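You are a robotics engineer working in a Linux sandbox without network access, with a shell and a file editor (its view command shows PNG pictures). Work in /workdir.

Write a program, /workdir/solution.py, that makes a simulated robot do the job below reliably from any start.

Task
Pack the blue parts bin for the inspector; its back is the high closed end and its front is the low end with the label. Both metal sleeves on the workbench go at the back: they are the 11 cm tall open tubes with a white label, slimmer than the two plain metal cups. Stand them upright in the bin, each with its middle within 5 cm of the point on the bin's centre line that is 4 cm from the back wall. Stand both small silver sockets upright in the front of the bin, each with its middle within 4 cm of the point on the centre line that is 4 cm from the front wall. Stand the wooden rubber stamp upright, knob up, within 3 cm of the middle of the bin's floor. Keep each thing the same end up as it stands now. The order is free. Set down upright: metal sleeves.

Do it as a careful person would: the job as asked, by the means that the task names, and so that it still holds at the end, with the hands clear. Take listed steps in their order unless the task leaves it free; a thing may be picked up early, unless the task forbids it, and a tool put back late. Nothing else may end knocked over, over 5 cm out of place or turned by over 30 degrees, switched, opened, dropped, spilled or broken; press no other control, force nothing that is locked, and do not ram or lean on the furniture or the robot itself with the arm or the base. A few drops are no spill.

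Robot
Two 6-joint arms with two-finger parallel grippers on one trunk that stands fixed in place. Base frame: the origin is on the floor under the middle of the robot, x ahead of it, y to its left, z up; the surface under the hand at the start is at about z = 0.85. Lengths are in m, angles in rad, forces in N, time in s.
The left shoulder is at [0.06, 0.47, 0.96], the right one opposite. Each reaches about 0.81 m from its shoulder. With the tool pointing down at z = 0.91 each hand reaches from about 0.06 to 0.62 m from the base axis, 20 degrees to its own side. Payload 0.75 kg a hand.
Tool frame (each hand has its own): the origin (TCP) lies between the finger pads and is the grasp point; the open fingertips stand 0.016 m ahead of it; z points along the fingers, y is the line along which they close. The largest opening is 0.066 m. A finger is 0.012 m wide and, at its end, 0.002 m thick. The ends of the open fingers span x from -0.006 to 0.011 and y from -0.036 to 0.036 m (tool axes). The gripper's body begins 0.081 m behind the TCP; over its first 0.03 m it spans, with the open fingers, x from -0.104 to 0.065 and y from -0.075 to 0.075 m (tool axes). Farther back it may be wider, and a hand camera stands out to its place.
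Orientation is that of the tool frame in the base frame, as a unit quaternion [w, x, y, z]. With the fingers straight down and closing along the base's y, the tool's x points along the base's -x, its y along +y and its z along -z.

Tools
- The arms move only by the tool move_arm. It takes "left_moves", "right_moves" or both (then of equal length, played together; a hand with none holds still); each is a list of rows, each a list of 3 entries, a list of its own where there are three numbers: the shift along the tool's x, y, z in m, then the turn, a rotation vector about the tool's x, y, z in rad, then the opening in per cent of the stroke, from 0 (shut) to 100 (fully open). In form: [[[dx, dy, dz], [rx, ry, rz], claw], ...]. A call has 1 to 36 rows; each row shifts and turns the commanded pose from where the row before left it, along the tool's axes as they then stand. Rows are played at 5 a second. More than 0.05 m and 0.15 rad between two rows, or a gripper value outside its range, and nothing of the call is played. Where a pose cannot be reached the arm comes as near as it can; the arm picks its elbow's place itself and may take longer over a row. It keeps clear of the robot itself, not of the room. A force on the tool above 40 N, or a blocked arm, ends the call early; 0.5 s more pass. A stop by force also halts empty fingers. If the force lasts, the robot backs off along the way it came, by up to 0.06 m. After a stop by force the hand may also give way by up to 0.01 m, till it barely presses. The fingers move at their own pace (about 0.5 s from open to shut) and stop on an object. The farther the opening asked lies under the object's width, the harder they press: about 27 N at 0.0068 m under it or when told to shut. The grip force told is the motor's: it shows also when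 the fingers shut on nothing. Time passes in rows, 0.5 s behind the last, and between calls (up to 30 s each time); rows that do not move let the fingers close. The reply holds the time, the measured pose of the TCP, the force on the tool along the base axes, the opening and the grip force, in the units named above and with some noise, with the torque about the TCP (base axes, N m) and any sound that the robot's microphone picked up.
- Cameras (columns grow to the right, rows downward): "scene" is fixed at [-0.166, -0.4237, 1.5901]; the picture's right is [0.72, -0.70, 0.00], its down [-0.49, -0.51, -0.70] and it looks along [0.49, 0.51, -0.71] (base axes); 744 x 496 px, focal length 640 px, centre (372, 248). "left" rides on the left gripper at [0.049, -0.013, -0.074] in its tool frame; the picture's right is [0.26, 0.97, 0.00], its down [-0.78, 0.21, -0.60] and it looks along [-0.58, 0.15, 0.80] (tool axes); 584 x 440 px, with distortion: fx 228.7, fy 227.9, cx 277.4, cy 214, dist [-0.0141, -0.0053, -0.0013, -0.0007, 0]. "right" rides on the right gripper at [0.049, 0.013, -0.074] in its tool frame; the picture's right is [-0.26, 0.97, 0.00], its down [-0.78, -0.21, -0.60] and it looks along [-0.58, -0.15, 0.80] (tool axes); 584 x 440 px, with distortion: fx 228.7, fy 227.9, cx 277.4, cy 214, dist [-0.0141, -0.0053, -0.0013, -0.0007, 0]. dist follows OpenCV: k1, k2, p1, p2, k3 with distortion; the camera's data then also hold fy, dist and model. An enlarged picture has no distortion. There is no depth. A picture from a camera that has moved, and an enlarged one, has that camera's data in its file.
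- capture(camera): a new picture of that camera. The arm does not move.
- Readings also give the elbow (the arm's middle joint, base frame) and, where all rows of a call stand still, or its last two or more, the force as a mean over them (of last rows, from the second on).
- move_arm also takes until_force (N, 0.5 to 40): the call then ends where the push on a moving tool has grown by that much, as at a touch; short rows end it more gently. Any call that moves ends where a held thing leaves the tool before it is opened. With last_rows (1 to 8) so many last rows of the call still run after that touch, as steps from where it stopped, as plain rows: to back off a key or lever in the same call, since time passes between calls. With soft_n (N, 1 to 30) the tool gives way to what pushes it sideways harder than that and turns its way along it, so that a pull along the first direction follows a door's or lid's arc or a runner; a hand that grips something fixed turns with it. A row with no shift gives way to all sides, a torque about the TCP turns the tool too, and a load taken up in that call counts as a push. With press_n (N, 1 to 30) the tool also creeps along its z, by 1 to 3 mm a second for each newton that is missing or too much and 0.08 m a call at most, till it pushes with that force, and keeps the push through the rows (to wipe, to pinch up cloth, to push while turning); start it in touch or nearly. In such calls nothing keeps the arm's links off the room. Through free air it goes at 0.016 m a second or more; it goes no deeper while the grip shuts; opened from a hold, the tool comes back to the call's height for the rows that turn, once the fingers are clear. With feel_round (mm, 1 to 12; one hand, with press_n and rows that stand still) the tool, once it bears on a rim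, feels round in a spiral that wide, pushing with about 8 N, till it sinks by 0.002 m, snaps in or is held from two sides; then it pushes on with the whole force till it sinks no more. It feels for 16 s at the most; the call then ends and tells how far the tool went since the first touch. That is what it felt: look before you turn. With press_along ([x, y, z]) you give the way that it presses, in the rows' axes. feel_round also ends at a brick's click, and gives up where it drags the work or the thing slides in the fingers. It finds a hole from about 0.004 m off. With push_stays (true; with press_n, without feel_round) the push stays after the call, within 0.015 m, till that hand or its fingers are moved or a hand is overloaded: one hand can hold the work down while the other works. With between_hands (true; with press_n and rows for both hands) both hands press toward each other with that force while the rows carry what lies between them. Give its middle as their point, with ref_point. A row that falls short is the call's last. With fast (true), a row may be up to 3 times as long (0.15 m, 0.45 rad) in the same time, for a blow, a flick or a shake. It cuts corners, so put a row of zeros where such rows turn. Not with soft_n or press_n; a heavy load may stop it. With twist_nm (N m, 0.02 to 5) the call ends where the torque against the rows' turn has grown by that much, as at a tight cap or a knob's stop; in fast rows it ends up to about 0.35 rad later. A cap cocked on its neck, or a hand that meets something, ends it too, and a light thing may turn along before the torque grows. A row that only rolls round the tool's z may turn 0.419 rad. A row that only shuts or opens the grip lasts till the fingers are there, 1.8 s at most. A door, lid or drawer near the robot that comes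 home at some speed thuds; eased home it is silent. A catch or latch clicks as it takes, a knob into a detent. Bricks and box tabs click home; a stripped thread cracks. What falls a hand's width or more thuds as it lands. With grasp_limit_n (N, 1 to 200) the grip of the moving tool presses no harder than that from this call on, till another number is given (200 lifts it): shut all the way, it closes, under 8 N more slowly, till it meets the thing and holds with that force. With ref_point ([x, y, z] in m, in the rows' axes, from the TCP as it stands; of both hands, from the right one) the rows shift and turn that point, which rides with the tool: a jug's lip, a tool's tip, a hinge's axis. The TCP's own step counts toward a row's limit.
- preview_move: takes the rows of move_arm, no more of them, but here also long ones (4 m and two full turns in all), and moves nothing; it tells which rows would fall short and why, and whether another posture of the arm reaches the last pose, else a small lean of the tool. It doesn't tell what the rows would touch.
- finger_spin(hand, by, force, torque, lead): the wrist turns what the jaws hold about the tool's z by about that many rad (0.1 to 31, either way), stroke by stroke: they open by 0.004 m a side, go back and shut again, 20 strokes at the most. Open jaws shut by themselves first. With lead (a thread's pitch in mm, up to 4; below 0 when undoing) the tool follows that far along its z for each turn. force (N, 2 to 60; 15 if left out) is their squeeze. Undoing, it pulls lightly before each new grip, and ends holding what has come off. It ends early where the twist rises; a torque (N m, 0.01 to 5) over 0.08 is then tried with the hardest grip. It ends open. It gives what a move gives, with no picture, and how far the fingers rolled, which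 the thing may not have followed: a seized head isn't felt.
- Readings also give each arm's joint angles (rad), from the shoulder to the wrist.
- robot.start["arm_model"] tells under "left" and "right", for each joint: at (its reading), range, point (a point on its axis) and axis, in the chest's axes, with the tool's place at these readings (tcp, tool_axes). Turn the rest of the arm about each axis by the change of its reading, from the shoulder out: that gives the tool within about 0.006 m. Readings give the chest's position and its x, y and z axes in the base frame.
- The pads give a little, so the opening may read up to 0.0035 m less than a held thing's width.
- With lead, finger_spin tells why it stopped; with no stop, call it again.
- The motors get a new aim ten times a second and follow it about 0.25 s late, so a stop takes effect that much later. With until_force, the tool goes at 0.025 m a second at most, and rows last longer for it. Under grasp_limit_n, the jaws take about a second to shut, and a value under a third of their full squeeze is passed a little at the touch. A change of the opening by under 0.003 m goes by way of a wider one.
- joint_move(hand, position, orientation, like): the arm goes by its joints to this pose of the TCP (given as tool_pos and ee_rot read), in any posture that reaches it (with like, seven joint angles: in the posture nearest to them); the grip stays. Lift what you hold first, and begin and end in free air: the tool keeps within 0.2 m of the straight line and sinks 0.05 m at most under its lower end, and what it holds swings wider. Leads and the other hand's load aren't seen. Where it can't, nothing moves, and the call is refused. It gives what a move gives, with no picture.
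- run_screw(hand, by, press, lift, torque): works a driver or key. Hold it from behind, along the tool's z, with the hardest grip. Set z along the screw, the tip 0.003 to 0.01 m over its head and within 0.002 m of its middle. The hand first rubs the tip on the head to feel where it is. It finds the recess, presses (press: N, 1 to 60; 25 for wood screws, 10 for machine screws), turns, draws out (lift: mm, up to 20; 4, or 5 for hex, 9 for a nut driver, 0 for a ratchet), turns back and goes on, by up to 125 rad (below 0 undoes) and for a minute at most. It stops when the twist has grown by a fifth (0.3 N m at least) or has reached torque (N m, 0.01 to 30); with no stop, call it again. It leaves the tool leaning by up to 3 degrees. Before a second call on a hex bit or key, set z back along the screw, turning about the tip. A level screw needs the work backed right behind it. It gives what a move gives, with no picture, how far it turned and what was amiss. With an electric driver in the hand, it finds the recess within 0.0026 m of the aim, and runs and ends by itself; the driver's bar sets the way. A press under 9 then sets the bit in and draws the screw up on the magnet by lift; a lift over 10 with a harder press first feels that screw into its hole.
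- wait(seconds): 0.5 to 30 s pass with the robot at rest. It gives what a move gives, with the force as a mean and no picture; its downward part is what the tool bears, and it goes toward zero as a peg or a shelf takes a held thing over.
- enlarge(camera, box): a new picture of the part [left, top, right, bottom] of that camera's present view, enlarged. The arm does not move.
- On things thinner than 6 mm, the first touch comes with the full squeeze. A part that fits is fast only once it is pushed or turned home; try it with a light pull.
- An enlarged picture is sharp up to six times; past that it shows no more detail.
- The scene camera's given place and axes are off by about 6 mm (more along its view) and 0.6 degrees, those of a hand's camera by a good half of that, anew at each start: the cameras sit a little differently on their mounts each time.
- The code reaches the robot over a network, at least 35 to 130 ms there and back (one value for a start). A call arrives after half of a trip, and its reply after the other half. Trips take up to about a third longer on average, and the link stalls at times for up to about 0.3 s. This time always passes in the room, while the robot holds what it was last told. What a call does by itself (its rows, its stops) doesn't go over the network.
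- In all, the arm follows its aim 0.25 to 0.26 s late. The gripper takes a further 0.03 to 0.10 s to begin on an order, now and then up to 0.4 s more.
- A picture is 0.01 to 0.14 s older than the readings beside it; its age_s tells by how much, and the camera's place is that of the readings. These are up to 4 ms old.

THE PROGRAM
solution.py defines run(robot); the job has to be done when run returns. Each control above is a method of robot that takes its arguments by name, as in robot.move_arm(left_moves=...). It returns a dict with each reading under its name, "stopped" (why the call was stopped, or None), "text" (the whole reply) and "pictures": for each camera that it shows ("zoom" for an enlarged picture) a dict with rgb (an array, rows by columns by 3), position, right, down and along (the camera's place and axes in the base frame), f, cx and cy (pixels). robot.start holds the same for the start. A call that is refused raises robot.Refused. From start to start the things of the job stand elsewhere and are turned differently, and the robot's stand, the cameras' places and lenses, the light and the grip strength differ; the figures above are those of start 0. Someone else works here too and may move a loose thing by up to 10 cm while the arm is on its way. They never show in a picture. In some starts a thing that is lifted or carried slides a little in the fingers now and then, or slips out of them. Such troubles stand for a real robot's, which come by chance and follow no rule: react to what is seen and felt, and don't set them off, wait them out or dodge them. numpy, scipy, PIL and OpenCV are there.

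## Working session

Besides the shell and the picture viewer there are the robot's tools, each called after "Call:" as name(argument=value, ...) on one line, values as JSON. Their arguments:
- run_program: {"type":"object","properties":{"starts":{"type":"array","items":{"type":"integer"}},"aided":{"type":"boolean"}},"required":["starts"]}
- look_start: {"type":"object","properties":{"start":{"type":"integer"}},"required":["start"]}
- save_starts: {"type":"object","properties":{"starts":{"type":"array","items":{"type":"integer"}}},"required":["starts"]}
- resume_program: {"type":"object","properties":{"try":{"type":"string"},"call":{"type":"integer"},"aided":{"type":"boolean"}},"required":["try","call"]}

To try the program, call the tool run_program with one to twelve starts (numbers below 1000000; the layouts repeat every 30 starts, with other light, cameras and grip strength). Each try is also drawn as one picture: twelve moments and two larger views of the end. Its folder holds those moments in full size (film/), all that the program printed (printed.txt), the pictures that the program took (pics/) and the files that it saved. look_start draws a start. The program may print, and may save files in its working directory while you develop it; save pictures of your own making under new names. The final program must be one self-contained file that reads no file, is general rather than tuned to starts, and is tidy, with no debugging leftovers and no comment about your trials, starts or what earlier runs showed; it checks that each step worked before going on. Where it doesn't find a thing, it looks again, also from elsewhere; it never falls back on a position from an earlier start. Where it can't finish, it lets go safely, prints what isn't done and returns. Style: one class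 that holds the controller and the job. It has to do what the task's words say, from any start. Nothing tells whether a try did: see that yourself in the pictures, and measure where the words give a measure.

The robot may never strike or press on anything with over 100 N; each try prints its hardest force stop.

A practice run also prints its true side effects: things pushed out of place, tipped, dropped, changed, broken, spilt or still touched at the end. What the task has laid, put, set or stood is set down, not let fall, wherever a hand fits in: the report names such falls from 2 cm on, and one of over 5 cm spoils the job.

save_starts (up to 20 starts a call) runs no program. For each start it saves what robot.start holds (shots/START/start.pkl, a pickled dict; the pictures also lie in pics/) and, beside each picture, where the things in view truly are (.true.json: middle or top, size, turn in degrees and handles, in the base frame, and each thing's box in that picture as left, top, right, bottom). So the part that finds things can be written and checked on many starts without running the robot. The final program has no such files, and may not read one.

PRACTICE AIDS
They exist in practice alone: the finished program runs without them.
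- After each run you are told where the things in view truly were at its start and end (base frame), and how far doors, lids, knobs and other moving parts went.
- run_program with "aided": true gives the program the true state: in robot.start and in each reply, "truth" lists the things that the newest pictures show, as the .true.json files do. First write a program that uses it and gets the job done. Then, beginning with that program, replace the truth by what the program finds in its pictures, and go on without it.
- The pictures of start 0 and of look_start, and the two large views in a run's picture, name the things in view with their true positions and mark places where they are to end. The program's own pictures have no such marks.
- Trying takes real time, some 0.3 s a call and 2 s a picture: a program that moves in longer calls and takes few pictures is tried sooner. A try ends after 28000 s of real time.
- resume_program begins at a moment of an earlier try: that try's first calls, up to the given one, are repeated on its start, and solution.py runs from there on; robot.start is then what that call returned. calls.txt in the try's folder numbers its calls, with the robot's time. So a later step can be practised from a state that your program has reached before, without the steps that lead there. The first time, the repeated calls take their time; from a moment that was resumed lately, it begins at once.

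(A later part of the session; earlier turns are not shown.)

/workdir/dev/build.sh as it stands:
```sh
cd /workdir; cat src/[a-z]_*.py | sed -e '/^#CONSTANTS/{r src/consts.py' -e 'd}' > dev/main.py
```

```bash
cd /workdir; ls; ls src dev; wc -l src/*.py; sh dev/build.sh; wc -l dev/main.py; cat solution.py
```

```text
dev
pics
runs
shots
solution.py
src
start0
dev:
X.pkl
__pycache__
a.jpg
a.png
b.jpg
base.py
binfit.py
build.sh
cam.py
ctl.py
ed.py
good_016.py
harness.py
inhand.py
jfit.py
jl.py
lay.py
lg.sh
m0.jpg
m1.jpg
m2.jpg
m3.jpg
m4.jpg
main.py
mont.py
off.py
p1.py
p2.py
p3.py
phys.py
rec.py
rv.py
slide.py
summ.py
t1.py
t10.py
t11.py
t12.py
t13.py
t14.py
t15.py
t16.py
t17.py
t18.py
t2.py
t20.py
t21.py
t22.py
t23.py
t24.py
t25.py
t26.py
t27.py
t28.py
t29.py
t3.py
t30.py
t31.py
t32.py
t33.py
t34.py
t35.py
t4.py
t5.py
t6.py
t7.py
t8.py
t9.py
topple.py
v1.py

src:
a_head.py
b_motion.py
c_pictures.py
consts.py
d_things.py
e_plan.py
f_look.py
g_job.py
z_tail.py
  116 src/a_head.py
  193 src/b_motion.py
  286 src/c_pictures.py
   55 src/consts.py
  184 src/d_things.py
  268 src/e_plan.py
  195 src/f_look.py
  234 src/g_job.py
    4 src/z_tail.py
 1535 total
1534 dev/main.py
import sys; sys.path.insert(0,'/workdir/dev')
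from topple import run
```

```bash
cd /workdir; sed -n 1,520p dev/main.py
```

```text
"""Pack the blue parts bin: sleeves at the back, sockets in front, stamp in the middle.

Poses are 4 x 4 matrices in the base frame. The bin's own frame has its origin on the
bench under the bin's middle, x toward its back wall and z up.
"""
from functools import cache
from itertools import product
from types import SimpleNamespace

import cv2
import numpy as np
from scipy.spatial.transform import Rotation

# The robot.
HANDS = ("left", "right")
SIDE = {"left": 1.0, "right": -1.0}
SHOULDER = {hand: np.array([0.06, 0.47 * SIDE[hand], 0.96]) for hand in HANDS}
UPPER_ARM, FOREARM, WRIST_TO_TCP = 0.3059, 0.3, 0.1997
STROKE = 0.066
TOOL_DOWN = np.diag([-1.0, 1.0, -1.0, 1.0])
WRIST_TO_TOOL = np.array([[0, 0, 1, WRIST_TO_TCP], [0, 1, 0, 0], [-1, 0, 0, 0], [0, 0, 0, 1.0]])
DEAD_BAND = np.array([0.0016, 0.009, 0.004, 0.0016, 0.002, 0.002])  # the part made up for, rad
TOUCHING, PRESSING = 4.4, 6.8  # torques that hold a shoulder up, its friction included, N m

# What the calibration estimates, as parts of one vector, and how well it is known at first.
OFFSETS = {"left": slice(0, 6), "right": slice(6, 12)}
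STAND = {"left": slice(12, 18), "right": slice(18, 24)}
MOUNT = {"left": slice(24, 30), "right": slice(30, 36), "scene": slice(36, 42)}
BIN = slice(42, 45)
FIRST_DOUBT = np.array([0.02, 0.007, 0.008, 0.04, 0.035, 0.05] * 2
                       + [0.004, 0.003, 0.002, 0.005, 0.005, 0.001] * 2
                       + [0.003, 0.003, 0.006, 0.005, 0.005, 0.005] * 2
                       + [0.005, 0.005, 0.01, 0.01, 0.01, 0.01] + [0.05, 0.05, 0.3])
VIEW_SLACK = np.array([0.0007] * 3 + [0.0025] * 3)

# The bench and the bin. Lengths and widths are halves.
BENCH = 0.85
BIN_HEIGHT, BIN_FRONT_HEIGHT, BIN_FLOOR = 0.123, 0.0645, 0.004
BIN_TOP, BIN_BOTTOM, BIN_INSIDE = (0.1175, 0.0742), (0.1143, 0.0716), (0.1088, 0.0665)
BENCH_AREA = ((0.16, 0.78), (-0.68, 0.68))  # what is searched, in x and y
BIN_MOUTH, BIN_LIP, BIN_POST = (0.113, 0.0705), 0.009, 0.009

# The gripper, in tool axes. A finger's sections: z, its x range, its y range beyond the gap.
FINGER = ((0.0165, (-0.003, 0.01), (-0.001, 0.003)),
          (-0.025, (-0.017, 0.018), (0.002, 0.021)),
          (-0.05, (-0.03, 0.028), (0.005, 0.027)),
          (-0.069, (-0.02, 0.02), (0.005, 0.027)))
# The corners of an open finger's silhouette in the hand camera.
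FINGER_CORNERS = np.array([[-0.0158, 0.0364, -0.025], [-0.0014, 0.0325, 0.0162],
                           [0.0089, 0.0326, 0.0162], [0.0163, 0.0535, -0.025]])
PAD_X = 0.0037
# The body's parts: a half width along y, and a profile in x and z.
BODY = ((0.075, ((-0.038, -0.095), (-0.02, -0.069), (0.02, -0.069), (0.03, -0.095))),
        (0.022, ((-0.042, -0.085), (-0.043, -0.113), (-0.06, -0.113), (-0.106, -0.094),
                 (-0.118, -0.115), (-0.08, -0.14))),
        (0.026, ((0.044, -0.072), (0.056, -0.069), (0.066, -0.08), (0.064, -0.11))),
        (0.04, ((-0.045, -0.14), (-0.04, -0.24))),
        (0.04, ((0.035, -0.12), (0.04, -0.24))))

# The things: radius and height. A thing's frame has its origin in its foot and z along it.
SIZE = {"socket": (0.009, 0.028), "sleeve": (0.0293, 0.11), "stamp": (0.0162, 0.078),
        "cup": (0.036, 0.12), "housing": (0.055, 0.29)}
STAMP_BASE = (0.0307, 0.0147, 0.015)  # half length, half width, height
KNOB_HEIGHT = 0.0605
LABEL_EDGES, LABEL_ARC = (0.07, 0.09), 1.1  # heights on a sleeve, and the angle round it
GROOVE, HEX_CORNER, SQUARE_CORNER = 0.01, 0.0076, 0.0067  # a socket's: a height and two radii
COUNT = {"housing": 1, "sleeve": 2, "cup": 2, "stamp": 1, "socket": 2}
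CONVINCING = {"housing": 0.37, "sleeve": 0.47, "cup": 0.35, "stamp": 0.38, "socket": 0.42}
CLOSE_PROOF, MARK_PROOF = 0.52, 0.15  # in enlarged views: of a thing, and of which end is which
# The gain in likeness that proves a slide in the fingers, and the further gain per rad of swing.
SLIDE_PROOF = {"sleeve": (0.03, 0.5), "stamp": (0.1, 0.2), "socket": (0.14, 0.5)}

# Where they are to stand: a point on the bin's centre line and the distance allowed from it.
GOAL = {"socket": (-0.0705, 0.04), "stamp": (0.0, 0.03), "sleeve": (0.0705, 0.05)}
SLOTS = {"socket": ((-0.075, -0.066, -0.056), np.arange(-4, 5) * 0.007),
         "stamp": ((-0.016, -0.008), (-0.011, 0, 0.011)), "sleeve": ((0.045, 0.05), (-0.034, 0.034))}

# Ways to hold them, the deepest first: a height on the thing, its z in the tool, and a cost.
HOLDS = {"socket": ((0.013, 0.008, 0), (0.015, 0.01, 4), (0.017, 0.0125, 14)),
         "stamp": ((KNOB_HEIGHT, -0.013, 0), (KNOB_HEIGHT, -0.004, 3), (KNOB_HEIGHT, 0.006, 14)),
         "sleeve": ((0.078, 0.005, 0), (0.086, 0.005, 1.5), (0.094, 0.006, 5))}
HEADINGS = np.radians(np.arange(0, 360, 15))
PITCHES = np.radians([-55, -45, -35, -27, -20, -14, -9, -4, 0, 3, 7, 13, 22, 35, 45, 55])
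RIGHTING_PITCHES = np.radians([-110, -90, -70, -50, -40, 40, 50, 70, 90, 110])
CARRY = 0.165  # how high things are carried
REGRIP = 10.0  # the cost of setting a thing down on the way
AWKWARD = 80.0  # the cost of a move that is better left for later

# Stations from which a hand camera looks at a point: see BinPacker.viewpoint.
OVERVIEW = (((0.33, 0.33), (0.42, 0.95, -0.6, 0.0)), ((0.33, 0.38), (0.46, 0.95, 0.0, 0.0)),
            ((0.36, 0.22), (0.5, 0.85, 0.1, -0.7)), ((0.3, 0.12), (0.5, 0.75, 0.0, 0.0)))
ROUND_THE_BIN = ((0.55, 0.8, 0.25, -1.7), (0.56, 0.66, 0.0, -0.8), (0.55, 0.76, -0.35, 0.0),
                 (0.56, 0.7, 0.0, 1.9), (0.42, 0.95, 0.0, 1.0), (0.44, 0.95, 0.45, 0.0))
ROUND_A_SPOT = ((0.5, 0.75, 0.3, -0.6), (0.56, 0.62, 0.0, 0.0), (0.5, 0.75, -0.3, 0.6))


def shift(x=0.0, y=0.0, z=0.0):
    """Pose that only shifts; arrays give a stack of poses."""
    offset = np.stack(np.broadcast_arrays(x, y, z), -1)
    pose = np.tile(np.eye(4), offset.shape[:-1] + (1, 1))
    pose[..., :3, 3] = offset
    return pose


def turn(axis, angle):
    """Pose that only turns about "x", "y" or "z"; an array gives a stack of poses."""
    i, j = {"x": (1, 2), "y": (2, 0), "z": (0, 1)}[axis]
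    pose = np.tile(np.eye(4), np.shape(angle) + (1, 1))
    pose[..., i, i] = pose[..., j, j] = np.cos(angle)
    pose[..., j, i] = np.sin(angle)
    pose[..., i, j] = -np.sin(angle)
    return pose


def nudge(six):
    """Pose from a shift and a rotation vector."""
    six = np.asarray(six, float)
    pose = shift(six[..., 0], six[..., 1], six[..., 2])
    pose[..., :3, :3] = Rotation.from_rotvec(six[..., 3:]).as_matrix()
    return pose


def step_between(first, second):
    """Shift and rotation vector from one pose to another, in the first one's axes."""
    change = np.linalg.inv(first) @ second
    return np.r_[change[:3, 3], Rotation.from_matrix(change[:3, :3]).as_rotvec()]


def carry_points(pose, points):
    """Points given in a pose's axes, in the outer frame."""
    return points @ np.swapaxes(pose[..., :3, :3], -1, -2) + pose[..., None, :3, 3]


def unit(vectors):
    return vectors / (np.linalg.norm(vectors, axis=-1, keepdims=True) + 1e-12)


def sample(image, pixels):
    """Interpolated values of an image at a 2-D array of pixel positions; zero outside."""
    return cv2.remap(image, pixels.astype(np.float32), None, cv2.INTER_LINEAR)


def blueness(rgb):
    return (rgb[..., 2] - rgb[..., 0]) / (rgb[..., 2] + rgb[..., 0] + 20.0)


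def is_wood(rgb):
    red, green, blue = np.moveaxis(rgb + 5.0, -1, 0)
    return (red > 1.13 * green) & (red < 1.9 * green) & (green > 1.2 * blue)


class BinPacker:
    """The controller and the job."""

    def __init__(self, robot):
        self.robot = robot
        self.readings = robot.start
        self.aim = {hand: self.read_pose(hand) for hand in HANDS}
        self.opening = {hand: 100.0 for hand in HANDS}
        self.lead = {hand: np.zeros(6) for hand in HANDS}
        self.last_way = {hand: np.zeros(6) for hand in HANDS}
        self.told_mount = {
            hand: np.linalg.inv(self.aim[hand]) @ self.told_pose(robot.start["pictures"][hand])
            for hand in HANDS}
        self.estimate = np.zeros(len(FIRST_DOUBT))
        self.doubt = np.diag(FIRST_DOUBT ** 2)
        self.shape = self.bin_shape()
        self.things = []
        self.first_views = []
        self.work_area = None

    # ------------------------------------------------------------------ kinematics

    @staticmethod
    def forward(hand, joints):
        """Tool pose at these joint angles."""
        q = np.moveaxis(joints, -1, 0)
        return (shift(*SHOULDER[hand]) @ turn("z", q[0]) @ turn("y", q[1]) @ shift(UPPER_ARM)
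                @ turn("y", q[2]) @ shift(FOREARM) @ turn("x", q[3]) @ turn("y", q[4])
                @ turn("x", q[5]) @ WRIST_TO_TOOL)

    @staticmethod
    def wrist(hand, pose):
        """The wrist's place, from the shoulder."""
        return pose[..., :3, 3] - WRIST_TO_TCP * pose[..., :3, 2] - SHOULDER[hand]

    def stretch(self, hand, pose):
        return np.linalg.norm(self.wrist(hand, pose), axis=-1)

    def joints(self, hand, pose):
        """Joint angles for a tool pose, with the elbow up."""
        wrist = self.wrist(hand, pose)
        span = np.clip(np.linalg.norm(wrist, axis=-1), 0.02, UPPER_ARM + FOREARM - 1e-6)
        heading = np.arctan2(wrist[..., 1], wrist[..., 0])
        rise = np.arctan2(wrist[..., 2], np.hypot(wrist[..., 0], wrist[..., 1]))
        spare = UPPER_ARM ** 2 - FOREARM ** 2
        upper = rise + np.arccos((span ** 2 + spare) / (2 * UPPER_ARM * span))
        fore = rise - np.arccos((span ** 2 - spare) / (2 * FOREARM * span))
        rest = turn("y", fore) @ turn("z", -heading) @ pose @ np.linalg.inv(WRIST_TO_TOOL)
        return np.stack([heading, -upper, upper - fore,
                         np.arctan2(rest[..., 1, 0], -rest[..., 2, 0]),
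                         np.arccos(np.clip(rest[..., 0, 0], -1, 1)),
                         np.arctan2(rest[..., 0, 1], rest[..., 0, 2])], -1)

    def within_limits(self, hand, pose):
        """Whether the joints keep clear of their ends and of the straight wrist."""
        q = np.moveaxis(self.motors_for(hand, pose), -1, 0)
        return ((q[2] < 2.5) & (abs(q[3]) < 1.3) & (q[4] > 0.4) & (q[4] < 2.12)
                & (abs(q[5]) < 2.85))

    def read_pose(self, hand):
        """Tool pose as the motors tell it."""
        w, x, y, z = self.readings[f"{hand}_ee_rot"]
        pose = shift(*self.readings[f"{hand}_tool_pos"])
        pose[:3, :3] = Rotation.from_quat([x, y, z, w]).as_matrix()
        return pose

    @staticmethod
    def stand(hand, estimate):
        """How an arm as a whole sits off its told place."""
        return shift(*SHOULDER[hand]) @ nudge(estimate[STAND[hand]]) @ shift(*-SHOULDER[hand])

    def true_pose(self, hand, motors, estimate):
        """Where the tool truly is when the motors read these angles."""
        return self.stand(hand, estimate) @ self.forward(hand, motors + estimate[OFFSETS[hand]])

    def motors_for(self, hand, pose):
        """What the motors read when the tool truly is at this pose."""
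        pose = np.linalg.inv(self.stand(hand, self.estimate)) @ pose
        return self.joints(hand, pose) - self.estimate[OFFSETS[hand]]

    def motors(self, hand):
        return self.joints(hand, self.read_pose(hand))

    def tool_pose(self, hand):
        return self.true_pose(hand, self.motors(hand), self.estimate)

    def gap(self, hand):
        return self.readings[f"{hand}_finger_gap"]

    def support(self, hand):
        """The torque about the shoulder with which the hand is pushed up."""
        lever = self.read_pose(hand)[:3, 3] - SHOULDER[hand]
        force, torque = self.readings[f"{hand}_wrist_force"], self.readings[f"{hand}_ft_torque"]
        return (np.cross(lever, force) + torque) @ -turn("z", self.motors(hand)[0])[:3, 1]

    # ---------------------------------------------------------------------- motion

    def between(self, hand, first, last, parts):
        """Poses along a straight way; the wrist rolls the way round that its range allows."""
        tilt = np.cross(first[:3, 2], last[:3, 2])
        tilt = unit(tilt) * np.arctan2(np.linalg.norm(tilt), first[:3, 2] @ last[:3, 2])
        poses = np.tile(first, (len(parts), 1, 1))
        poses[:, :3, 3] += np.outer(parts, last[:3, 3] - first[:3, 3])
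        poses[:, :3, :3] = Rotation.from_rotvec(np.outer(parts, tilt)).as_matrix() @ first[:3, :3]
        start, end = self.joints(hand, first)[5], self.joints(hand, last)[5]
        return poses @ turn("z", start + parts * (end - start) - self.joints(hand, poses)[:, 5])

    def send(self, hand, rows):
        """Have the robot play these rows. True if it played them all."""
        try:
            self.readings = self.robot.move_arm(**{f"{hand}_moves": rows})
        except self.robot.Refused:
            return False
        return not self.readings["stopped"] and "out of reach" not in self.readings["text"]

    def play(self, hand, aims, speed):
        """Send the arm through these commanded poses. True if it went all the way."""
        rows = []
        for aim in aims:
            for count in range(1, 400):
                poses = self.between(hand, self.aim[hand], aim, np.linspace(0, 1, count + 1))
                steps = np.array([step_between(*pair) for pair in zip(poses, poses[1:])])
                length, angle = np.linalg.norm(steps.reshape(-1, 2, 3), axis=2).max(0)
                if length <= speed / 5 and angle <= min(0.14, 0.03 + 0.6 * speed):
                    break
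            rows += [[step[:3].tolist(), step[3:].tolist(), self.opening[hand]] for step in steps]
            self.aim[hand] = aim
        for begin in range(0, len(rows), 36):
            if not self.send(hand, rows[begin:begin + 36]):
                self.aim[hand] = self.read_pose(hand)
                self.lead[hand], self.last_way[hand] = np.zeros((2, 6))
                return False
        return True

    def travel(self, hand, *poses, speed=0.22):
        """Go through these true poses, to within a centimetre or two."""
        way = np.vstack([self.motors(hand), self.motors_for(hand, np.array(poses))])
        self.lead[hand], self.last_way[hand] = np.zeros(6), np.sign(way[-1] - way[-2])
        return self.play(hand, self.forward(hand, way[1:]), speed)

    def creep(self, hand, pose, speed=0.03):
        """One slow step to a true pose nearby. True if it was not stopped.

        The command leads by what the last step missed, and by the friction of joints that reverse.
        """
        now, goal = self.motors(hand), self.motors_for(hand, pose)
        missed = self.joints(hand, self.aim[hand]) - self.lead[hand] - now
        way = np.where(abs(goal - now) > DEAD_BAND, np.sign(goal - now), self.last_way[hand])
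        lead = self.lead[hand] + 0.7 * missed + (way - self.last_way[hand]) * DEAD_BAND
        self.lead[hand], self.last_way[hand] = np.clip(lead, -0.06, 0.06), way
        return self.play(hand, [self.forward(hand, goal + self.lead[hand])], speed)

    def relax(self, hand, lead):
        """Stop pressing: command the pose that the hand has got to, with a lead fit for free air."""
        self.lead[hand] = lead
        self.play(hand, [self.forward(hand, self.motors(hand) + lead)], 0.03)

    def set_gap(self, hand, gap):
        """Open or shut the fingers with the arm at rest."""
        self.opening[hand] = float(np.clip(100 * gap / STROKE, 0, 100))
        self.play(hand, [self.aim[hand]] * 3, 0.05)

    def park(self, hand):
        """Lift the empty hand and take it out of the way of the other."""
        pose = shift(0.27, 0.5 * SIDE[hand], 1.14) @ TOOL_DOWN
        if np.linalg.norm((self.tool_pose(hand) - pose)[:3, 3]) > 0.05:
            self.rise(hand)
            self.opening[hand] = 100.0
            self.cruise(hand, pose)

    def make_ready(self, hand):
        """Park the other hand and raise this one."""
        self.park(HANDS[1 - HANDS.index(hand)])
        self.rise(hand)

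    def cruise(self, hand, pose, load=None):
        """Travel above the things, swerving back and up where a tall one is near the way.

        `load` are points on what the hand holds, in tool axes; they are kept above the bin.
        """
        start = self.tool_pose(hand)
        length, angle = np.linalg.norm(step_between(start, pose).reshape(2, 3), axis=1)
        parts = np.linspace(0, 1, 3 + int(max(length / 0.08, angle / 0.27)))[:-1]
        way = self.eased(hand, self.between(hand, start, pose, parts[1:] if load is None else parts))
        for _ in range(8):
            way[self.hand_room(way) < 0.02, :3, 3] += (-0.012, 0, 0.004)
            if load is not None:
                lowest = carry_points(self.eased(hand, way), load)[..., 2].min(1)
                way[:, 2, 3] += np.clip(BENCH + CARRY - lowest, 0, 0.01)
        return self.travel(hand, *self.eased(hand, way), pose, speed=0.22 if load is None else 0.15)

    def rise(self, hand, height=1.06):
        """Take the hand up to where it clears the bin and the things."""
        pose = self.tool_pose(hand)
        if pose[2, 3] < height - 0.02:
            self.travel(hand, self.eased(hand, shift(z=height - pose[2, 3]) @ pose))

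    def eased(self, hand, pose, pivot=(0.0, 0.0, 0.0), limit=0.58):
        """The pose leant outward, about a point of the tool, till the arm reaches it."""
        centre = carry_points(pose, np.asarray(pivot)[..., None, :])[..., 0, :]
        inward = SHOULDER[hand] + self.estimate[STAND[hand]][:3] - centre
        lever = self.wrist(hand, pose) + SHOULDER[hand] - centre
        far, long = np.linalg.norm(inward, axis=-1), np.linalg.norm(lever, axis=-1)
        now = np.arccos(np.clip((inward * lever).sum(-1) / (far * long), -1, 1))
        most = np.arccos(np.clip((far ** 2 + long ** 2 - limit ** 2) / (2 * far * long), -1, 1))
        lean = unit(np.cross(lever, inward)) * np.maximum(now - most, 0)[..., None]
        swing = Rotation.from_rotvec(lean.reshape(-1, 3)).as_matrix().reshape(lean.shape + (3,))
        eased = pose.copy()
        eased[..., :3, 3] -= centre
        eased[..., :3, :] = swing @ eased[..., :3, :]
        eased[..., :3, 3] += centre
        return eased

    # -------------------------------------------------------------------- pictures

    @staticmethod
    def told_pose(picture):
        """A camera's pose as it comes with its picture."""
        left, _, right = np.linalg.svd(
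            np.column_stack([picture["right"], picture["down"], picture["along"]]))
        pose = shift(*picture["position"])
        pose[:3, :3] = left @ right
        return pose

    def make_view(self, camera, picture):
        """A picture with all that is needed to relate its pixels to the room."""
        lens = np.array([[picture["f"], 0, picture["cx"] - 0.5],
                         [0, picture.get("fy", picture["f"]), picture["cy"] - 0.5], [0, 0, 1]])
        rgb = np.asarray(picture["rgb"], np.float32)
        straight = cv2.initUndistortRectifyMap(
            lens, np.asarray(picture.get("dist", np.zeros(5)), float), None, lens,
            rgb.shape[1::-1], cv2.CV_32FC1)
        rgb = cv2.remap(rgb, *straight, cv2.INTER_CUBIC, borderMode=cv2.BORDER_REPLICATE)
        view = SimpleNamespace(camera=camera, rgb=rgb.clip(0, 255), focal=np.diag(lens)[:2],
                               centre=lens[:2, 2], told=self.told_pose(picture), slack=np.zeros(6),
                               edges=None)
        if camera in HANDS:
            view.joints = self.joints(camera, view.told @ np.linalg.inv(self.told_mount[camera]))
        view.pose = self.camera_pose(view, self.estimate)
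        view.free = np.ones(view.rgb.shape[:2], np.float32)
        if camera in HANDS:
            for side in (-1, 1):
                outline = self.project(view, self.finger_outline(self.gap(camera)) * [1, side, 1],
                                       self.told_mount[camera] @ nudge(self.estimate[MOUNT[camera]]))
                for part in (outline[:8], outline[4:]):
                    cv2.fillConvexPoly(view.free, cv2.convexHull(part.round().astype(np.int32)), 0)
        return view

    @staticmethod
    def finger_outline(gap):
        """Corners of the cross-sections of the finger at +y, from its tip back."""
        return np.array([[x, gap / 2 + y, z] for z, xs, ys in FINGER for x in xs for y in ys])

    def look(self, camera, target=None, zoom=1):
        """Take a picture; with `zoom`, it has an enlarged one around a point with it."""
        view = self.make_view(camera, self.robot.capture(camera=camera)["pictures"][camera])
        if zoom > 1:
            size = np.array(view.free.shape[::-1])
            half = size / zoom / 2
            centre = np.clip(self.project(view, target), half, size - half)
            box = [int(edge) for edge in np.r_[centre - half, centre + half]]
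            reply = self.robot.enlarge(camera=camera, box=box)
            view.enlarged = self.make_view(camera, reply["pictures"]["zoom"])
        return view

    def camera_pose(self, view, estimate):
        """Where a view's camera truly was, going by a calibration."""
        pose = view.told
        if view.camera in HANDS:
            pose = self.true_pose(view.camera, view.joints, estimate) @ self.told_mount[view.camera]
        return pose @ nudge(estimate[MOUNT[view.camera]])

    @staticmethod
    def project(view, points, pose=None):
        """Pixel positions of points; those behind the camera land outside the picture."""
        pose = view.pose if pose is None else pose
        local = (points - pose[:3, 3]) @ pose[:3, :3]
        flat = local[..., :2] / np.maximum(local[..., 2:], 1e-4)
        return np.clip(flat, -20, 20) * view.focal + view.centre

    def viewpoint(self, hand, target, span, rise, swing, roll):
        """Tool pose that has a point well in the hand camera's view.

        The wrist lies `span` from the shoulder, `rise` above level and `swing` to the side
        of the line to the point; `roll` is the last joint's angle.
        """
        away = target - SHOULDER[hand]
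        heading = np.arctan2(away[1], away[0]) + swing * SIDE[hand]
        wrist = (shift(*SHOULDER[hand]) @ turn("z", heading) @ turn("y", -rise) @ shift(span))[:3, 3]
        frame = shift(*wrist) @ TOOL_DOWN
        sight = np.array([0.049 - 0.2 * (np.linalg.norm(target - wrist) - 0.125), 0,
                          np.linalg.norm(target - wrist)])
        for _ in range(6):
            frame = frame @ turn("z", roll - self.joints(hand, frame @ shift(z=WRIST_TO_TCP))[5])
            wanted = unit((target - wrist) @ frame[:3, :3])
            frame = frame @ nudge(np.r_[0, 0, 0, np.cross(unit(sight), wanted)])
        return frame @ shift(z=WRIST_TO_TCP)

    # --------------------------------------------------------- the bin, calibration

    def match_fingers(self, view, brightness, mount, reach):
        """Points on the open fingers' edges, where they are found, and the edges' normals."""
        parts = np.linspace(0.2, 0.8, 8)[:, None, None]
        corners = np.array([FINGER_CORNERS, (FINGER_CORNERS * [1, -1, 1])[::-1]])
        first, last = corners[:, :-1].reshape(-1, 3), corners[:, 1:].reshape(-1, 3)
        points, ahead = [(first + (parts + lead) * (last - first)).reshape(-1, 3) for lead in (0, 0.1)]
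        pixels = self.project(view, points, mount)
        normals = unit((self.project(view, ahead, mount) - pixels)[:, ::-1] * [1, -1])
        steps = np.arange(-reach - 1, reach + 1.01, 0.125)
        line = sample(brightness, pixels[:, None] + steps[:, None] * normals[:, None])
        best = (line[:, 16:] - line[:, :-16]).argmax(1) + 8
        return points, pixels + steps[best, None] * normals, normals

    def calibrate_mount(self, hand, views):
        """Fit a hand camera's mount to the fingers, which stay dark in all of its views."""
        views = [view for view in views if view.camera == hand]
        brightness = np.percentile([view.rgb.mean(2) for view in views], 75, axis=0).astype(np.float32)
        part = MOUNT[hand]
        certainty = np.diag(FIRST_DOUBT[part] ** -2.0)
        for reach in (30, 20, 10, 5, 3, 3):
            mounts = self.told_mount[hand] @ nudge(self.estimate[part] + 1e-6 * np.eye(7, 6, -1))
            points, found, normals = self.match_fingers(views[0], brightness, mounts[0], reach)
            miss, *moved = [((self.project(views[0], points, mount) - found) * normals).sum(1)
                            for mount in mounts]
            slope = (np.array(moved) - miss) / 1e-6
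            trust = 0.08 / ((reach / 6) ** 2 + miss ** 2)
            self.doubt[part, part] = np.linalg.inv((slope * trust) @ slope.T + certainty)
            self.estimate[part] -= self.doubt[part, part] @ (
                (slope * trust) @ miss + certainty @ self.estimate[part])

    @staticmethod
    def bin_frame(place):
        return shift(place[..., 0], place[..., 1], BENCH) @ turn("z", place[..., 2])

    @property
    def bin_pose(self):
        return self.bin_frame(self.estimate[BIN])

    @staticmethod
    def bin_shape():
        """The bin's outer faces, and points with directions along its edges."""
        def ring(half, z, front_radius=0.0095, back_radius=0.004):
            radius = np.repeat([front_radius, back_radius, back_radius, front_radius], 4)[:, None]
            angles = np.radians([start + part for start in (180, 270, 0, 90)
                                 for part in (0, 30, 60, 90)])
            corners = np.repeat([[-1, -1], [1, -1], [1, 1], [-1, 1]], 4, 0) * np.subtract(half, radius)
            return np.c_[corners + radius * np.c_[np.cos(angles), np.sin(angles)], np.full(16, z)]

        top, foot = ring(BIN_TOP, BIN_HEIGHT), ring(BIN_BOTTOM, 0.001)
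        floor = ring(BIN_INSIDE, BIN_FLOOR + 0.002, 0.015, 0.015)
        low = foot + (top - foot) * BIN_FRONT_HEIGHT / BIN_HEIGHT
        label = np.array([[-BIN_TOP[0], y, z] for y, z in
                          ((0.06, 0.062), (-0.06, 0.062), (-0.06, 0.026), (0.06, 0.026))])
        faces = [[foot[i], foot[i + 1], top[i + 1], top[i]] for i in range(15)]
        faces += [[foot[i], foot[i + 1], foot[14 - i], foot[15 - i]] for i in range(7)]
        faces += [[foot[15], foot[0], low[0], low[15]], [low[15], low[0], label[1], label[0]], label]
        lines = [(level[i], level[i + 1]) for level in (top, foot) for i in (3, 7, 11)]
        lines += [(low[15], low[0]), *zip(foot, top)]
        outer = len(lines)
        lines += [(floor[i], floor[(i + 1) % 16]) for i in (3, 7, 11, 15)]
        points, along, on_floor = [], [], []
        for number, (first, last) in enumerate(lines):
            count = int(np.linalg.norm(last - first) / (0.006 if number < outer else 0.01))
            points += list(np.linspace(first, last, 2 * count + 1)[1::2])
            along += [unit(last - first)] * count
            on_floor += [number >= outer] * count
        return SimpleNamespace(faces=np.array(faces), points=np.array(points),
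                               along=np.array(along), on_floor=np.array(on_floor))
```

```bash
cd /workdir; sed -n 521,860p dev/main.py
```

```text
    def bin_outline(self, view, frame):
        """Edge points of the bin that a view shows: numbers, pixels and outward normals."""
        shape = self.shape
        eye = (view.pose[:3, 3] - frame[:3, 3]) @ frame[:3, :3]
        rays = unit(shape.points - eye)
        aside = unit(np.cross(rays, shape.along))
        corners = shape.faces - eye
        fences = np.cross(corners, np.roll(corners, -1, 1))
        fences *= np.sign((fences[:, 0] * corners[:, 2]).sum(1))[:, None, None]
        one, other = [((fences @ (rays + way * aside).T) > 0).all(1).any(0) for way in (1e-5, -1e-5)]
        outward = np.where(one[:, None], -aside, aside)
        outward[shape.on_floor] = np.cross(shape.along[shape.on_floor], [0, 0, 1])
        at_rim = shape.points + rays * ((BIN_HEIGHT - shape.points[:, 2]) / rays[:, 2])[:, None]
        seen = (one != other) | (shape.on_floor & (abs(at_rim[:, :2]) < [0.1, 0.06]).all(1))
        numbers = np.flatnonzero(seen)
        pixels, ahead, beside = [self.project(view, carry_points(frame, (shape.points + step)[seen]))
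                                 for step in (0, 1e-4 * shape.along, 1e-4 * outward)]
        normals = unit(1e4 * (ahead - pixels)[:, ::-1] * [1, -1])
        normals *= np.sign((normals * (beside - pixels)).sum(1))[:, None]
        inside = ((pixels > 2) & (pixels < np.subtract(view.free.shape[::-1], 3))).all(1)
        return numbers[inside], pixels[inside], normals[inside]

    def match_bin(self, view, reach):
        """Find the bin's edges within `reach` pixels of where they are expected."""
        numbers, pixels, normals = self.bin_outline(view, self.bin_pose)
        view.expected = 0
        if len(numbers) == 0:
            return numbers, pixels, normals
        on_floor = self.shape.on_floor[numbers]
        view.expected = int(((sample(view.free, pixels[None])[0] > 0.99) & ~on_floor).sum())
        steps = np.arange(-reach - 3, reach + 3.01, 0.5)
        line = pixels[:, None] + steps[:, None] * normals[:, None]
        across = normals[:, None, ::-1] * [1, -1]
        colour = sum(sample(view.rgb, line + k * across) for k in (-1.2, 0, 1.2)) / 3
        free, blue = sample(view.free, line) > 0.99, blueness(colour)
        contrast = np.linalg.norm(colour[:, 7:-5] - colour[:, 5:-7], axis=2)
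        contrast[on_floor] = (colour[on_floor, 4:-8] - colour[on_floor, 8:-4]).sum(2)
        fitting = ((blue[:, :-12] > np.maximum(blue[:, 12:] + 0.13, 0.1)) & (blue[:, 12:] < 0.15)
                   & (blue[:, 4:-8] - blue[:, 8:-4] > 0.05))
        fitting[on_floor] = (blue[on_floor, 12:] > 0.25) & (blue[on_floor, :-12] > 0.15) & (reach < 10)
        steps = steps[6:-6]
        merit = contrast * (fitting & free[:, :-12] & free[:, 12:]) * np.exp(-0.25 * (steps / reach) ** 2)
        row, best = np.arange(len(merit)), merit[:, 1:-1].argmax(1) + 1
        before, peak, after = [contrast[row, best + k] for k in (-1, 0, 1)]
        fine = np.clip(0.5 * (before - after) / np.minimum(before - 2 * peak + after, -1e-6), -1, 1)
        found = pixels + (steps[best] + 0.5 * fine)[:, None] * normals
        good = merit[row, best] > 8
        return numbers[good], found[good], normals[good]

    def calibrate(self, views, reaches):
        """Fit joint offsets, camera mounts and the bin's place to the bin's edges.

        Each view's camera may also lie a little off the common model (its slack).
        """
        prior, certainty = self.estimate.copy(), np.linalg.inv(self.doubt)
        stiffness = np.diag(VIEW_SLACK ** -2.0)
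        for reach in reaches:
            matches = [self.match_bin(view, reach) for view in views]
            for _ in range(2):
                total, pull = certainty.copy(), certainty @ (prior - self.estimate)
                terms = []
                for view, match in zip(views, matches):
                    weight, push = self.edge_forces(view, *match, reach)
                    effect = self.effect_on_view(view)
                    give = np.linalg.inv(weight + stiffness)
                    total += effect.T @ stiffness @ give @ weight @ effect
                    pull += effect.T @ stiffness @ give @ (push + weight @ view.slack)
                    terms.append((give @ (push + weight @ view.slack), give @ weight @ effect))
                change = np.linalg.solve(total, pull)
                self.estimate = self.estimate + change
                for view, (alone, shared) in zip(views, terms):
                    view.slack = alone - shared @ change
                    view.pose = self.camera_pose(view, self.estimate) @ nudge(view.slack)
        self.doubt = np.linalg.inv(total)

    def edge_forces(self, view, numbers, found, normals, reach):
        """Normal equations for the move of a camera that lays the bin on its found edges."""
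        points = carry_points(self.bin_pose, self.shape.points[numbers])
        poses = [view.pose, *(view.pose @ nudge(1e-6 * np.eye(6)))]
        miss, *moved = [((self.project(view, points, pose) - found) * normals).sum(1) for pose in poses]
        slope = (np.array(moved) - miss) / 1e-6
        allowed = 0.6 + 0.001 * view.focal[0] / np.linalg.norm(points - view.pose[:3, 3], axis=1)
        view.matched = int(((abs(miss) < allowed) & ~self.shape.on_floor[numbers]).sum())
        trust = 0.15 / ((reach / 6) ** 2 + miss ** 2)
        return (slope * trust) @ slope.T, -(slope * trust) @ miss

    def effect_on_view(self, view):
        """How each estimated number moves a camera against the bin."""
        def relative(estimate):
            return np.linalg.inv(self.bin_frame(estimate[BIN])) @ self.camera_pose(view, estimate)

        effect, now = np.zeros((6, len(self.estimate))), relative(self.estimate)
        steps = 1e-6 * np.eye(len(self.estimate))
        parts = [part[view.camera] for part in (OFFSETS, STAND, MOUNT) if view.camera in part]
        for i in np.r_[(*parts, BIN)]:
            effect[:, i] = step_between(now, relative(self.estimate + steps[i])) / 1e-6
        return effect

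    def bin_overlap(self, views, places):
        """For each place of the bin, how well its faces cover the blue of the views."""
        frames, total = self.bin_frame(places), np.zeros(len(places))
        faces = self.shape.faces[[3, 7, 11, 18, 22]]
        for view in views:
            shrink = 4
            votes = np.where(blueness(view.rgb) > 0.2, 1.0, -1.0) * view.free
            if view.camera == "scene":
                votes[(votes < 0) & (view.rgb.max(2) < 70)] = -0.3
            votes = cv2.resize(votes, None, fx=1 / shrink, fy=1 / shrink, interpolation=cv2.INTER_AREA)
            pixels = self.project(view, carry_points(frames, faces.reshape(-1, 3)))
            pixels = (((pixels + 0.5) / shrink - 0.5) * 16).astype(np.int32).reshape(len(places), -1, 4, 2)
            distance = np.linalg.norm(frames[:, :3, 3].mean(0) - view.pose[:3, 3])
            area = (shrink * distance / view.focal[0]) ** 2
            for i, polygons in enumerate(pixels):
                cover = np.zeros(votes.shape, np.uint8)
                for polygon in polygons:
                    cv2.fillConvexPoly(cover, polygon, 1, shift=4)
                total[i] += votes[cover > 0].sum() * area
        return total / len(views)

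    def search_bin(self, views):
        """The bin's rough place: x, y and heading."""
        places = np.array(list(product(np.arange(0.2, 0.61, 0.04), np.arange(-0.48, 0.49, 0.04),
                                       np.radians(np.arange(0, 180, 30)))))
        best = places[self.bin_overlap(views, places).argmax()]
        for step, turns in ((0.015, np.arange(0, 360, 10)), (0.005, np.r_[-9:10:3, 171:190:3])):
            span = step * np.arange(-2, 3)
            places = best + np.array(list(product(span, span, np.radians(turns))))
            best = places[self.bin_overlap(views, places).argmax()]
        return best

    # -------------------------------------------------------------- finding things

    @staticmethod
    def edge_field(view):
        """Per pixel, the doubled direction of the edge there, times how clear it is."""
        if view.edges is None:
            image = cv2.GaussianBlur(np.sqrt(view.rgb + 20), None, 0.8)
            dx, dy = cv2.Sobel(image, -1, 1, 0) / 8, cv2.Sobel(image, -1, 0, 1) / 8
            xx, yy, xy = [cv2.GaussianBlur(term.mean(2), None, 0.7)
                          for term in (dx * dx, dy * dy, dx * dy)]
            strength = xx + yy + 0.08 ** 2
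            free = cv2.erode(view.free, np.ones((5, 5)), borderValue=0)
            view.edges = np.dstack([free * (yy - xx) / strength, free * -2 * xy / strength, free])
        return view.edges

    @staticmethod
    def outline(kind, eyes):
        """Short pieces of a thing's outline as each eye sees it: middles and extents."""
        radius, height = SIZE[kind]
        angles = np.linspace(0, 2 * np.pi, 20, endpoint=False)[:, None]
        eyes, up = eyes[:, None], np.array([0, 0, 1.0])

        def circle(z, r, first, second):
            return (z * up + r * (np.cos(angles) * first + np.sin(angles) * second),
                    r * angles[1] * (np.cos(angles) * second - np.sin(angles) * first))

        if kind == "stamp":
            sight = unit(eyes - KNOB_HEIGHT * up)
            level = unit(np.cross(sight, up + 0.001))
            pieces = [circle(KNOB_HEIGHT, radius, level, np.cross(sight, level))]
            halves = np.diag(STAMP_BASE) * [1, 1, 0.5]
            for axis, first, second in product(range(3), (-1, 1), (-1, 1)):
                faces = np.array([first * halves[axis - 1], second * halves[axis - 2]])
                middle = halves[2] + faces.sum(0)
                on_outline = ((eyes - middle) @ faces.T).prod(-1, keepdims=True) < 0
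                points = middle + np.linspace(-1, 1, 9 - 2 * axis)[1::2, None] * halves[axis]
                past_knob = np.linalg.norm(np.cross(unit(eyes - points), KNOB_HEIGHT * up - points),
                                           axis=-1, keepdims=True) > radius
                pieces.append((points, (on_outline & past_knob) * 1.2 * halves[axis] / len(points)))
        else:
            pieces = []
            for z, outward in ((0, -1), (height, 1)):
                points, extents = circle(z, radius - 0.0008, *np.eye(3)[:2])
                near = ((eyes - points) * points)[..., :2].sum(-1, keepdims=True) > 0
                end_on = outward * (eyes[..., 2:] - z) > 0
                pieces.append((points, extents * np.where(end_on, 1, 0.4 * near)))
            distance = np.linalg.norm(eyes[..., :2], axis=-1, keepdims=True)
            toward, part = unit(eyes * [1, 1, 0]), np.minimum(radius / distance, 1)
            for side in (-1, 1):
                foot = radius * (part * toward + side * np.sqrt(1 - part ** 2) * np.cross(up, toward))
                pieces.append((foot + np.linspace(0, height * up, 11)[1::2],
                               0.6 * height / 5 * up * (part < 1)))
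        pieces = [np.broadcast_arrays(points, extents, eyes)[:2] for points, extents in pieces]
        return [np.concatenate(column, 1) for column in zip(*pieces)]

    @staticmethod
    def marks(kind, eyes):
        """Like `outline`, for what tells a thing's ends apart: a label, or a groove and holes."""
        radius, height = SIZE[kind]
        if kind == "sleeve":
            rings = [(radius, z, np.linspace(0, LABEL_ARC, 9), 0) for z in LABEL_EDGES]
        else:
            rings = [(r, z, np.linspace(0, 2 * np.pi, sides + 1), facing) for r, z, sides, facing in
                     ((radius, GROOVE, 16, 0), (HEX_CORNER, height, 6, 1), (SQUARE_CORNER, 0, 4, -1))]
        pieces = []
        for (r, z, angles, facing), part in product(rings, (0.2, 0.5, 0.8)):
            corners = np.c_[r * np.cos(angles), r * np.sin(angles), np.full(len(angles), z)]
            sides = np.diff(corners, axis=0)
            points = corners[:-1] + part * sides
            normals = (0, 0, facing) if facing else unit(points * [1, 1, 0])
            seen = (unit(eyes[:, None] - points) * normals).sum(-1, keepdims=True) > 0.25
            pieces.append(np.broadcast_arrays(points, seen * sides / 3))
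        return [np.concatenate(column, 1) for column in zip(*pieces)]

    def hidden(self, view, kind, points):
        """Whether the bin or another thing hides these points on a thing of this kind."""
        to_bin = np.linalg.inv(self.bin_pose)
        eye = (to_bin @ view.pose)[:3, 3]
        rays = carry_points(to_bin, points) - eye
        hidden = np.zeros(len(points), bool)
        for axis, side in product((0, 1), (-1, 1)):
            part = (side * BIN_TOP[axis] - eye[axis]) / (rays[:, axis] + 1e-9)
            hit = eye + part[:, None] * rays
            wall = BIN_FRONT_HEIGHT if (axis, side) == (0, -1) else BIN_HEIGHT
            hidden |= (part > 0) & (part < 1) & (abs(hit[:, 1 - axis]) < BIN_TOP[1 - axis]) & (hit[:, 2] < wall)
        rays = points - view.pose[:3, 3]
        ranges = np.linalg.norm(rays, axis=1, keepdims=True)
        for thing in self.things:
            if thing.found:
                radius, height = SIZE[thing.kind]
                balls = (thing.pose[:3, 3] - view.pose[:3, 3]
                         + np.outer(np.linspace(0.15, 0.85, 4) * height, thing.pose[:3, 2]))
                along = rays @ balls.T / ranges
                behind = ((along < ranges) & ((balls ** 2).sum(1) - along ** 2 < radius ** 2)).any(1)
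                if thing.kind == kind:
                    off_axis = carry_points(np.linalg.inv(thing.pose), points)[:, :2]
                    behind &= np.linalg.norm(off_axis, axis=1) > 1.5 * radius
                hidden |= behind
        return hidden

    def colours_at(self, view, points):
        """What a view shows at these points; black where they lie outside it."""
        pixels = self.project(view, points).round().astype(int)
        inside = np.clip(pixels, 0, np.subtract(view.free.shape[::-1], 1))
        return view.rgb[inside[:, 1], inside[:, 0]] * (inside == pixels).all(1, keepdims=True)

    def likeness(self, views, kind, poses, lines=None):
        """For each pose, how well the views show such a thing there: 0 is not at all, 1 fully."""
        total, weight = np.zeros(len(poses)), np.zeros(len(poses))
        heads = poses[:, :3, 3] + poses[:, :3, 2] * 0.8 * SIZE[kind][1]
        colours = np.array([self.colours_at(view, heads) for view in views])
        fitting = is_wood(colours) if kind == "stamp" else np.ones(colours.shape[:2], bool)
        for view, colour, fits in zip(views, colours, fitting):
            shown = np.flatnonzero(colour.any(1) & fitting.any(0))
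            shown = shown[~self.hidden(view, kind, heads[shown])]
            for batch in np.array_split(shown, len(shown) // 4000 + 1) if len(shown) else ():
                local = np.linalg.inv(view.pose) @ poses[batch]
                eyes = -(local[:, None, :3, 3] @ local[:, :3, :3])[:, 0]
                points, extents = (lines or self.outline)(kind, eyes)
                points, extents = carry_points(local, points), extents @ local[:, :3, :3].mT
                depth = np.maximum(points[..., 2:], 0.01)
                flat = points[..., :2] / depth
                dx, dy = np.moveaxis((extents[..., :2] - flat * extents[..., 2:]) / depth * view.focal, -1, 0)
                length = np.hypot(dx, dy) + 1e-9
                edge = sample(self.edge_field(view), flat * view.focal + view.centre)
                fit = (((dx * dx - dy * dy) * edge[..., 0] + 2 * dx * dy * edge[..., 1]) / length).sum(1)
                total[batch] += fit * fits[batch]
                weight[batch] += (length * edge[..., 2]).sum(1)
        return total / (weight + 800 * SIZE[kind][0] * np.sqrt(len(views)))

    def refine(self, views, kind, pose, axes, steps):
        """The likeliest pose nearby and its likeness.

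        `steps` are the first shifts and turns to try along and about the frame `axes`.
        """
        trials = np.array(list(product(*[(0, -step, step) if step else (0,) for step in steps])))
        for size in np.repeat(0.5 ** np.arange(5), 2):
            poses = axes @ nudge(size * trials) @ np.linalg.inv(axes) @ pose
            likeness = self.likeness(views, kind, poses)
            pose = poses[likeness.argmax()]
        return pose, likeness.max()

    @staticmethod
    def middle(kind, pose):
        return pose[:3, 3] + pose[:3, 2] * SIZE[kind][1] / 2

    @staticmethod
    def end_for_end(kind):
        """The move, in a thing's own axes, that swaps its ends."""
        return shift(z=SIZE[kind][1]) @ turn("y", np.pi)

    @staticmethod
    def postures(kind, fallen):
        """The ways that a thing can stand, or lie, with its middle over the origin."""
        radius, height = SIZE[kind]
        if not fallen:
            return turn("z", HEADINGS[:12 if kind == "stamp" else 1])
        flat = turn("x", np.pi / 2) @ shift(z=-height / 2)
        if kind == "stamp":
            propped = shift(z=0.024) @ turn("y", 1.83) @ shift(z=-height / 2)
            return np.concatenate([turn("z", HEADINGS) @ pose
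                                   for pose in (shift(z=STAMP_BASE[1]) @ flat, propped)])
        return turn("z", np.arange(0, np.pi, 0.26 if kind == "socket" else 0.13)) @ shift(z=radius) @ flat

    def search(self, views, kind, centre, reach, fallen=False):
        """The likeliest places of such things near a point: likeness and pose, the best first."""
        radius, height = SIZE[kind]
        step = 0.003 if kind == "socket" else 0.006
        x, y = np.meshgrid(*[np.arange(max(low, middle - reach), min(high, middle + reach), step)
                             for (low, high), middle in zip(BENCH_AREA, centre)])
        places = shift(x.ravel(), y.ravel())
        places[:, 2, 3] = self.ground(places)
        postures = self.postures(kind, fallen)
        scores = np.array([self.likeness(views, kind, places @ posture) for posture in postures])
        sightings = []
        for _ in range(min(len(places) // 60, 20 if fallen else 6)):
            posture, place = np.unravel_index(scores.argmax(), scores.shape)
            steps = [step / 2, step / 2, 0, 0, 0, 0.08 * (len(postures) > 1)]
            pose, likeness = self.refine(
                views, kind, places[place] @ postures[posture], places[place], steps)
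            sightings.append((likeness, pose))
            scores[:, np.linalg.norm((places - places[place])[:, :2, 3], axis=1) < 1.7 * radius] = -1
        return sorted(sightings, key=lambda sighting: -sighting[0])

    # -------------------------------------------------------------------- planning

    @cache
    def hand_points(self, gap):
        """Points all over the gripper, in tool axes."""
        def along(corners, spacing):
            corners = np.asarray(corners)
            counts = np.linalg.norm(np.diff(corners, axis=0), axis=1) // spacing + 1
            return np.concatenate([np.linspace(first, last, int(count), endpoint=False) for
                                   first, last, count in zip(corners, corners[1:], counts)]
                                  + [corners[-1:]])

        finger = np.concatenate([along(self.finger_outline(gap)[i::4], 0.011) for i in range(4)])
        body = [(x, y, z) for half, profile in BODY for x, z in along(profile, 0.02)
                for y in np.linspace(-half, half, int(half / 0.01) + 2)]
        return np.concatenate([finger, finger * [1, -1, 1], body])

    @staticmethod
    def thing_points(kind):
        """Points all round a thing, in its own axes."""
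        radius, height = SIZE[kind]
        return np.array([(radius * np.cos(angle), radius * np.sin(angle), z) for angle, z in
                         product(HEADINGS[::2], np.linspace(0, height, 2 + int(height / 0.04)))])

    def in_bin(self, pose):
        return (abs((np.linalg.inv(self.bin_pose) @ pose)[..., :2, 3]) < BIN_TOP).all(-1)
```

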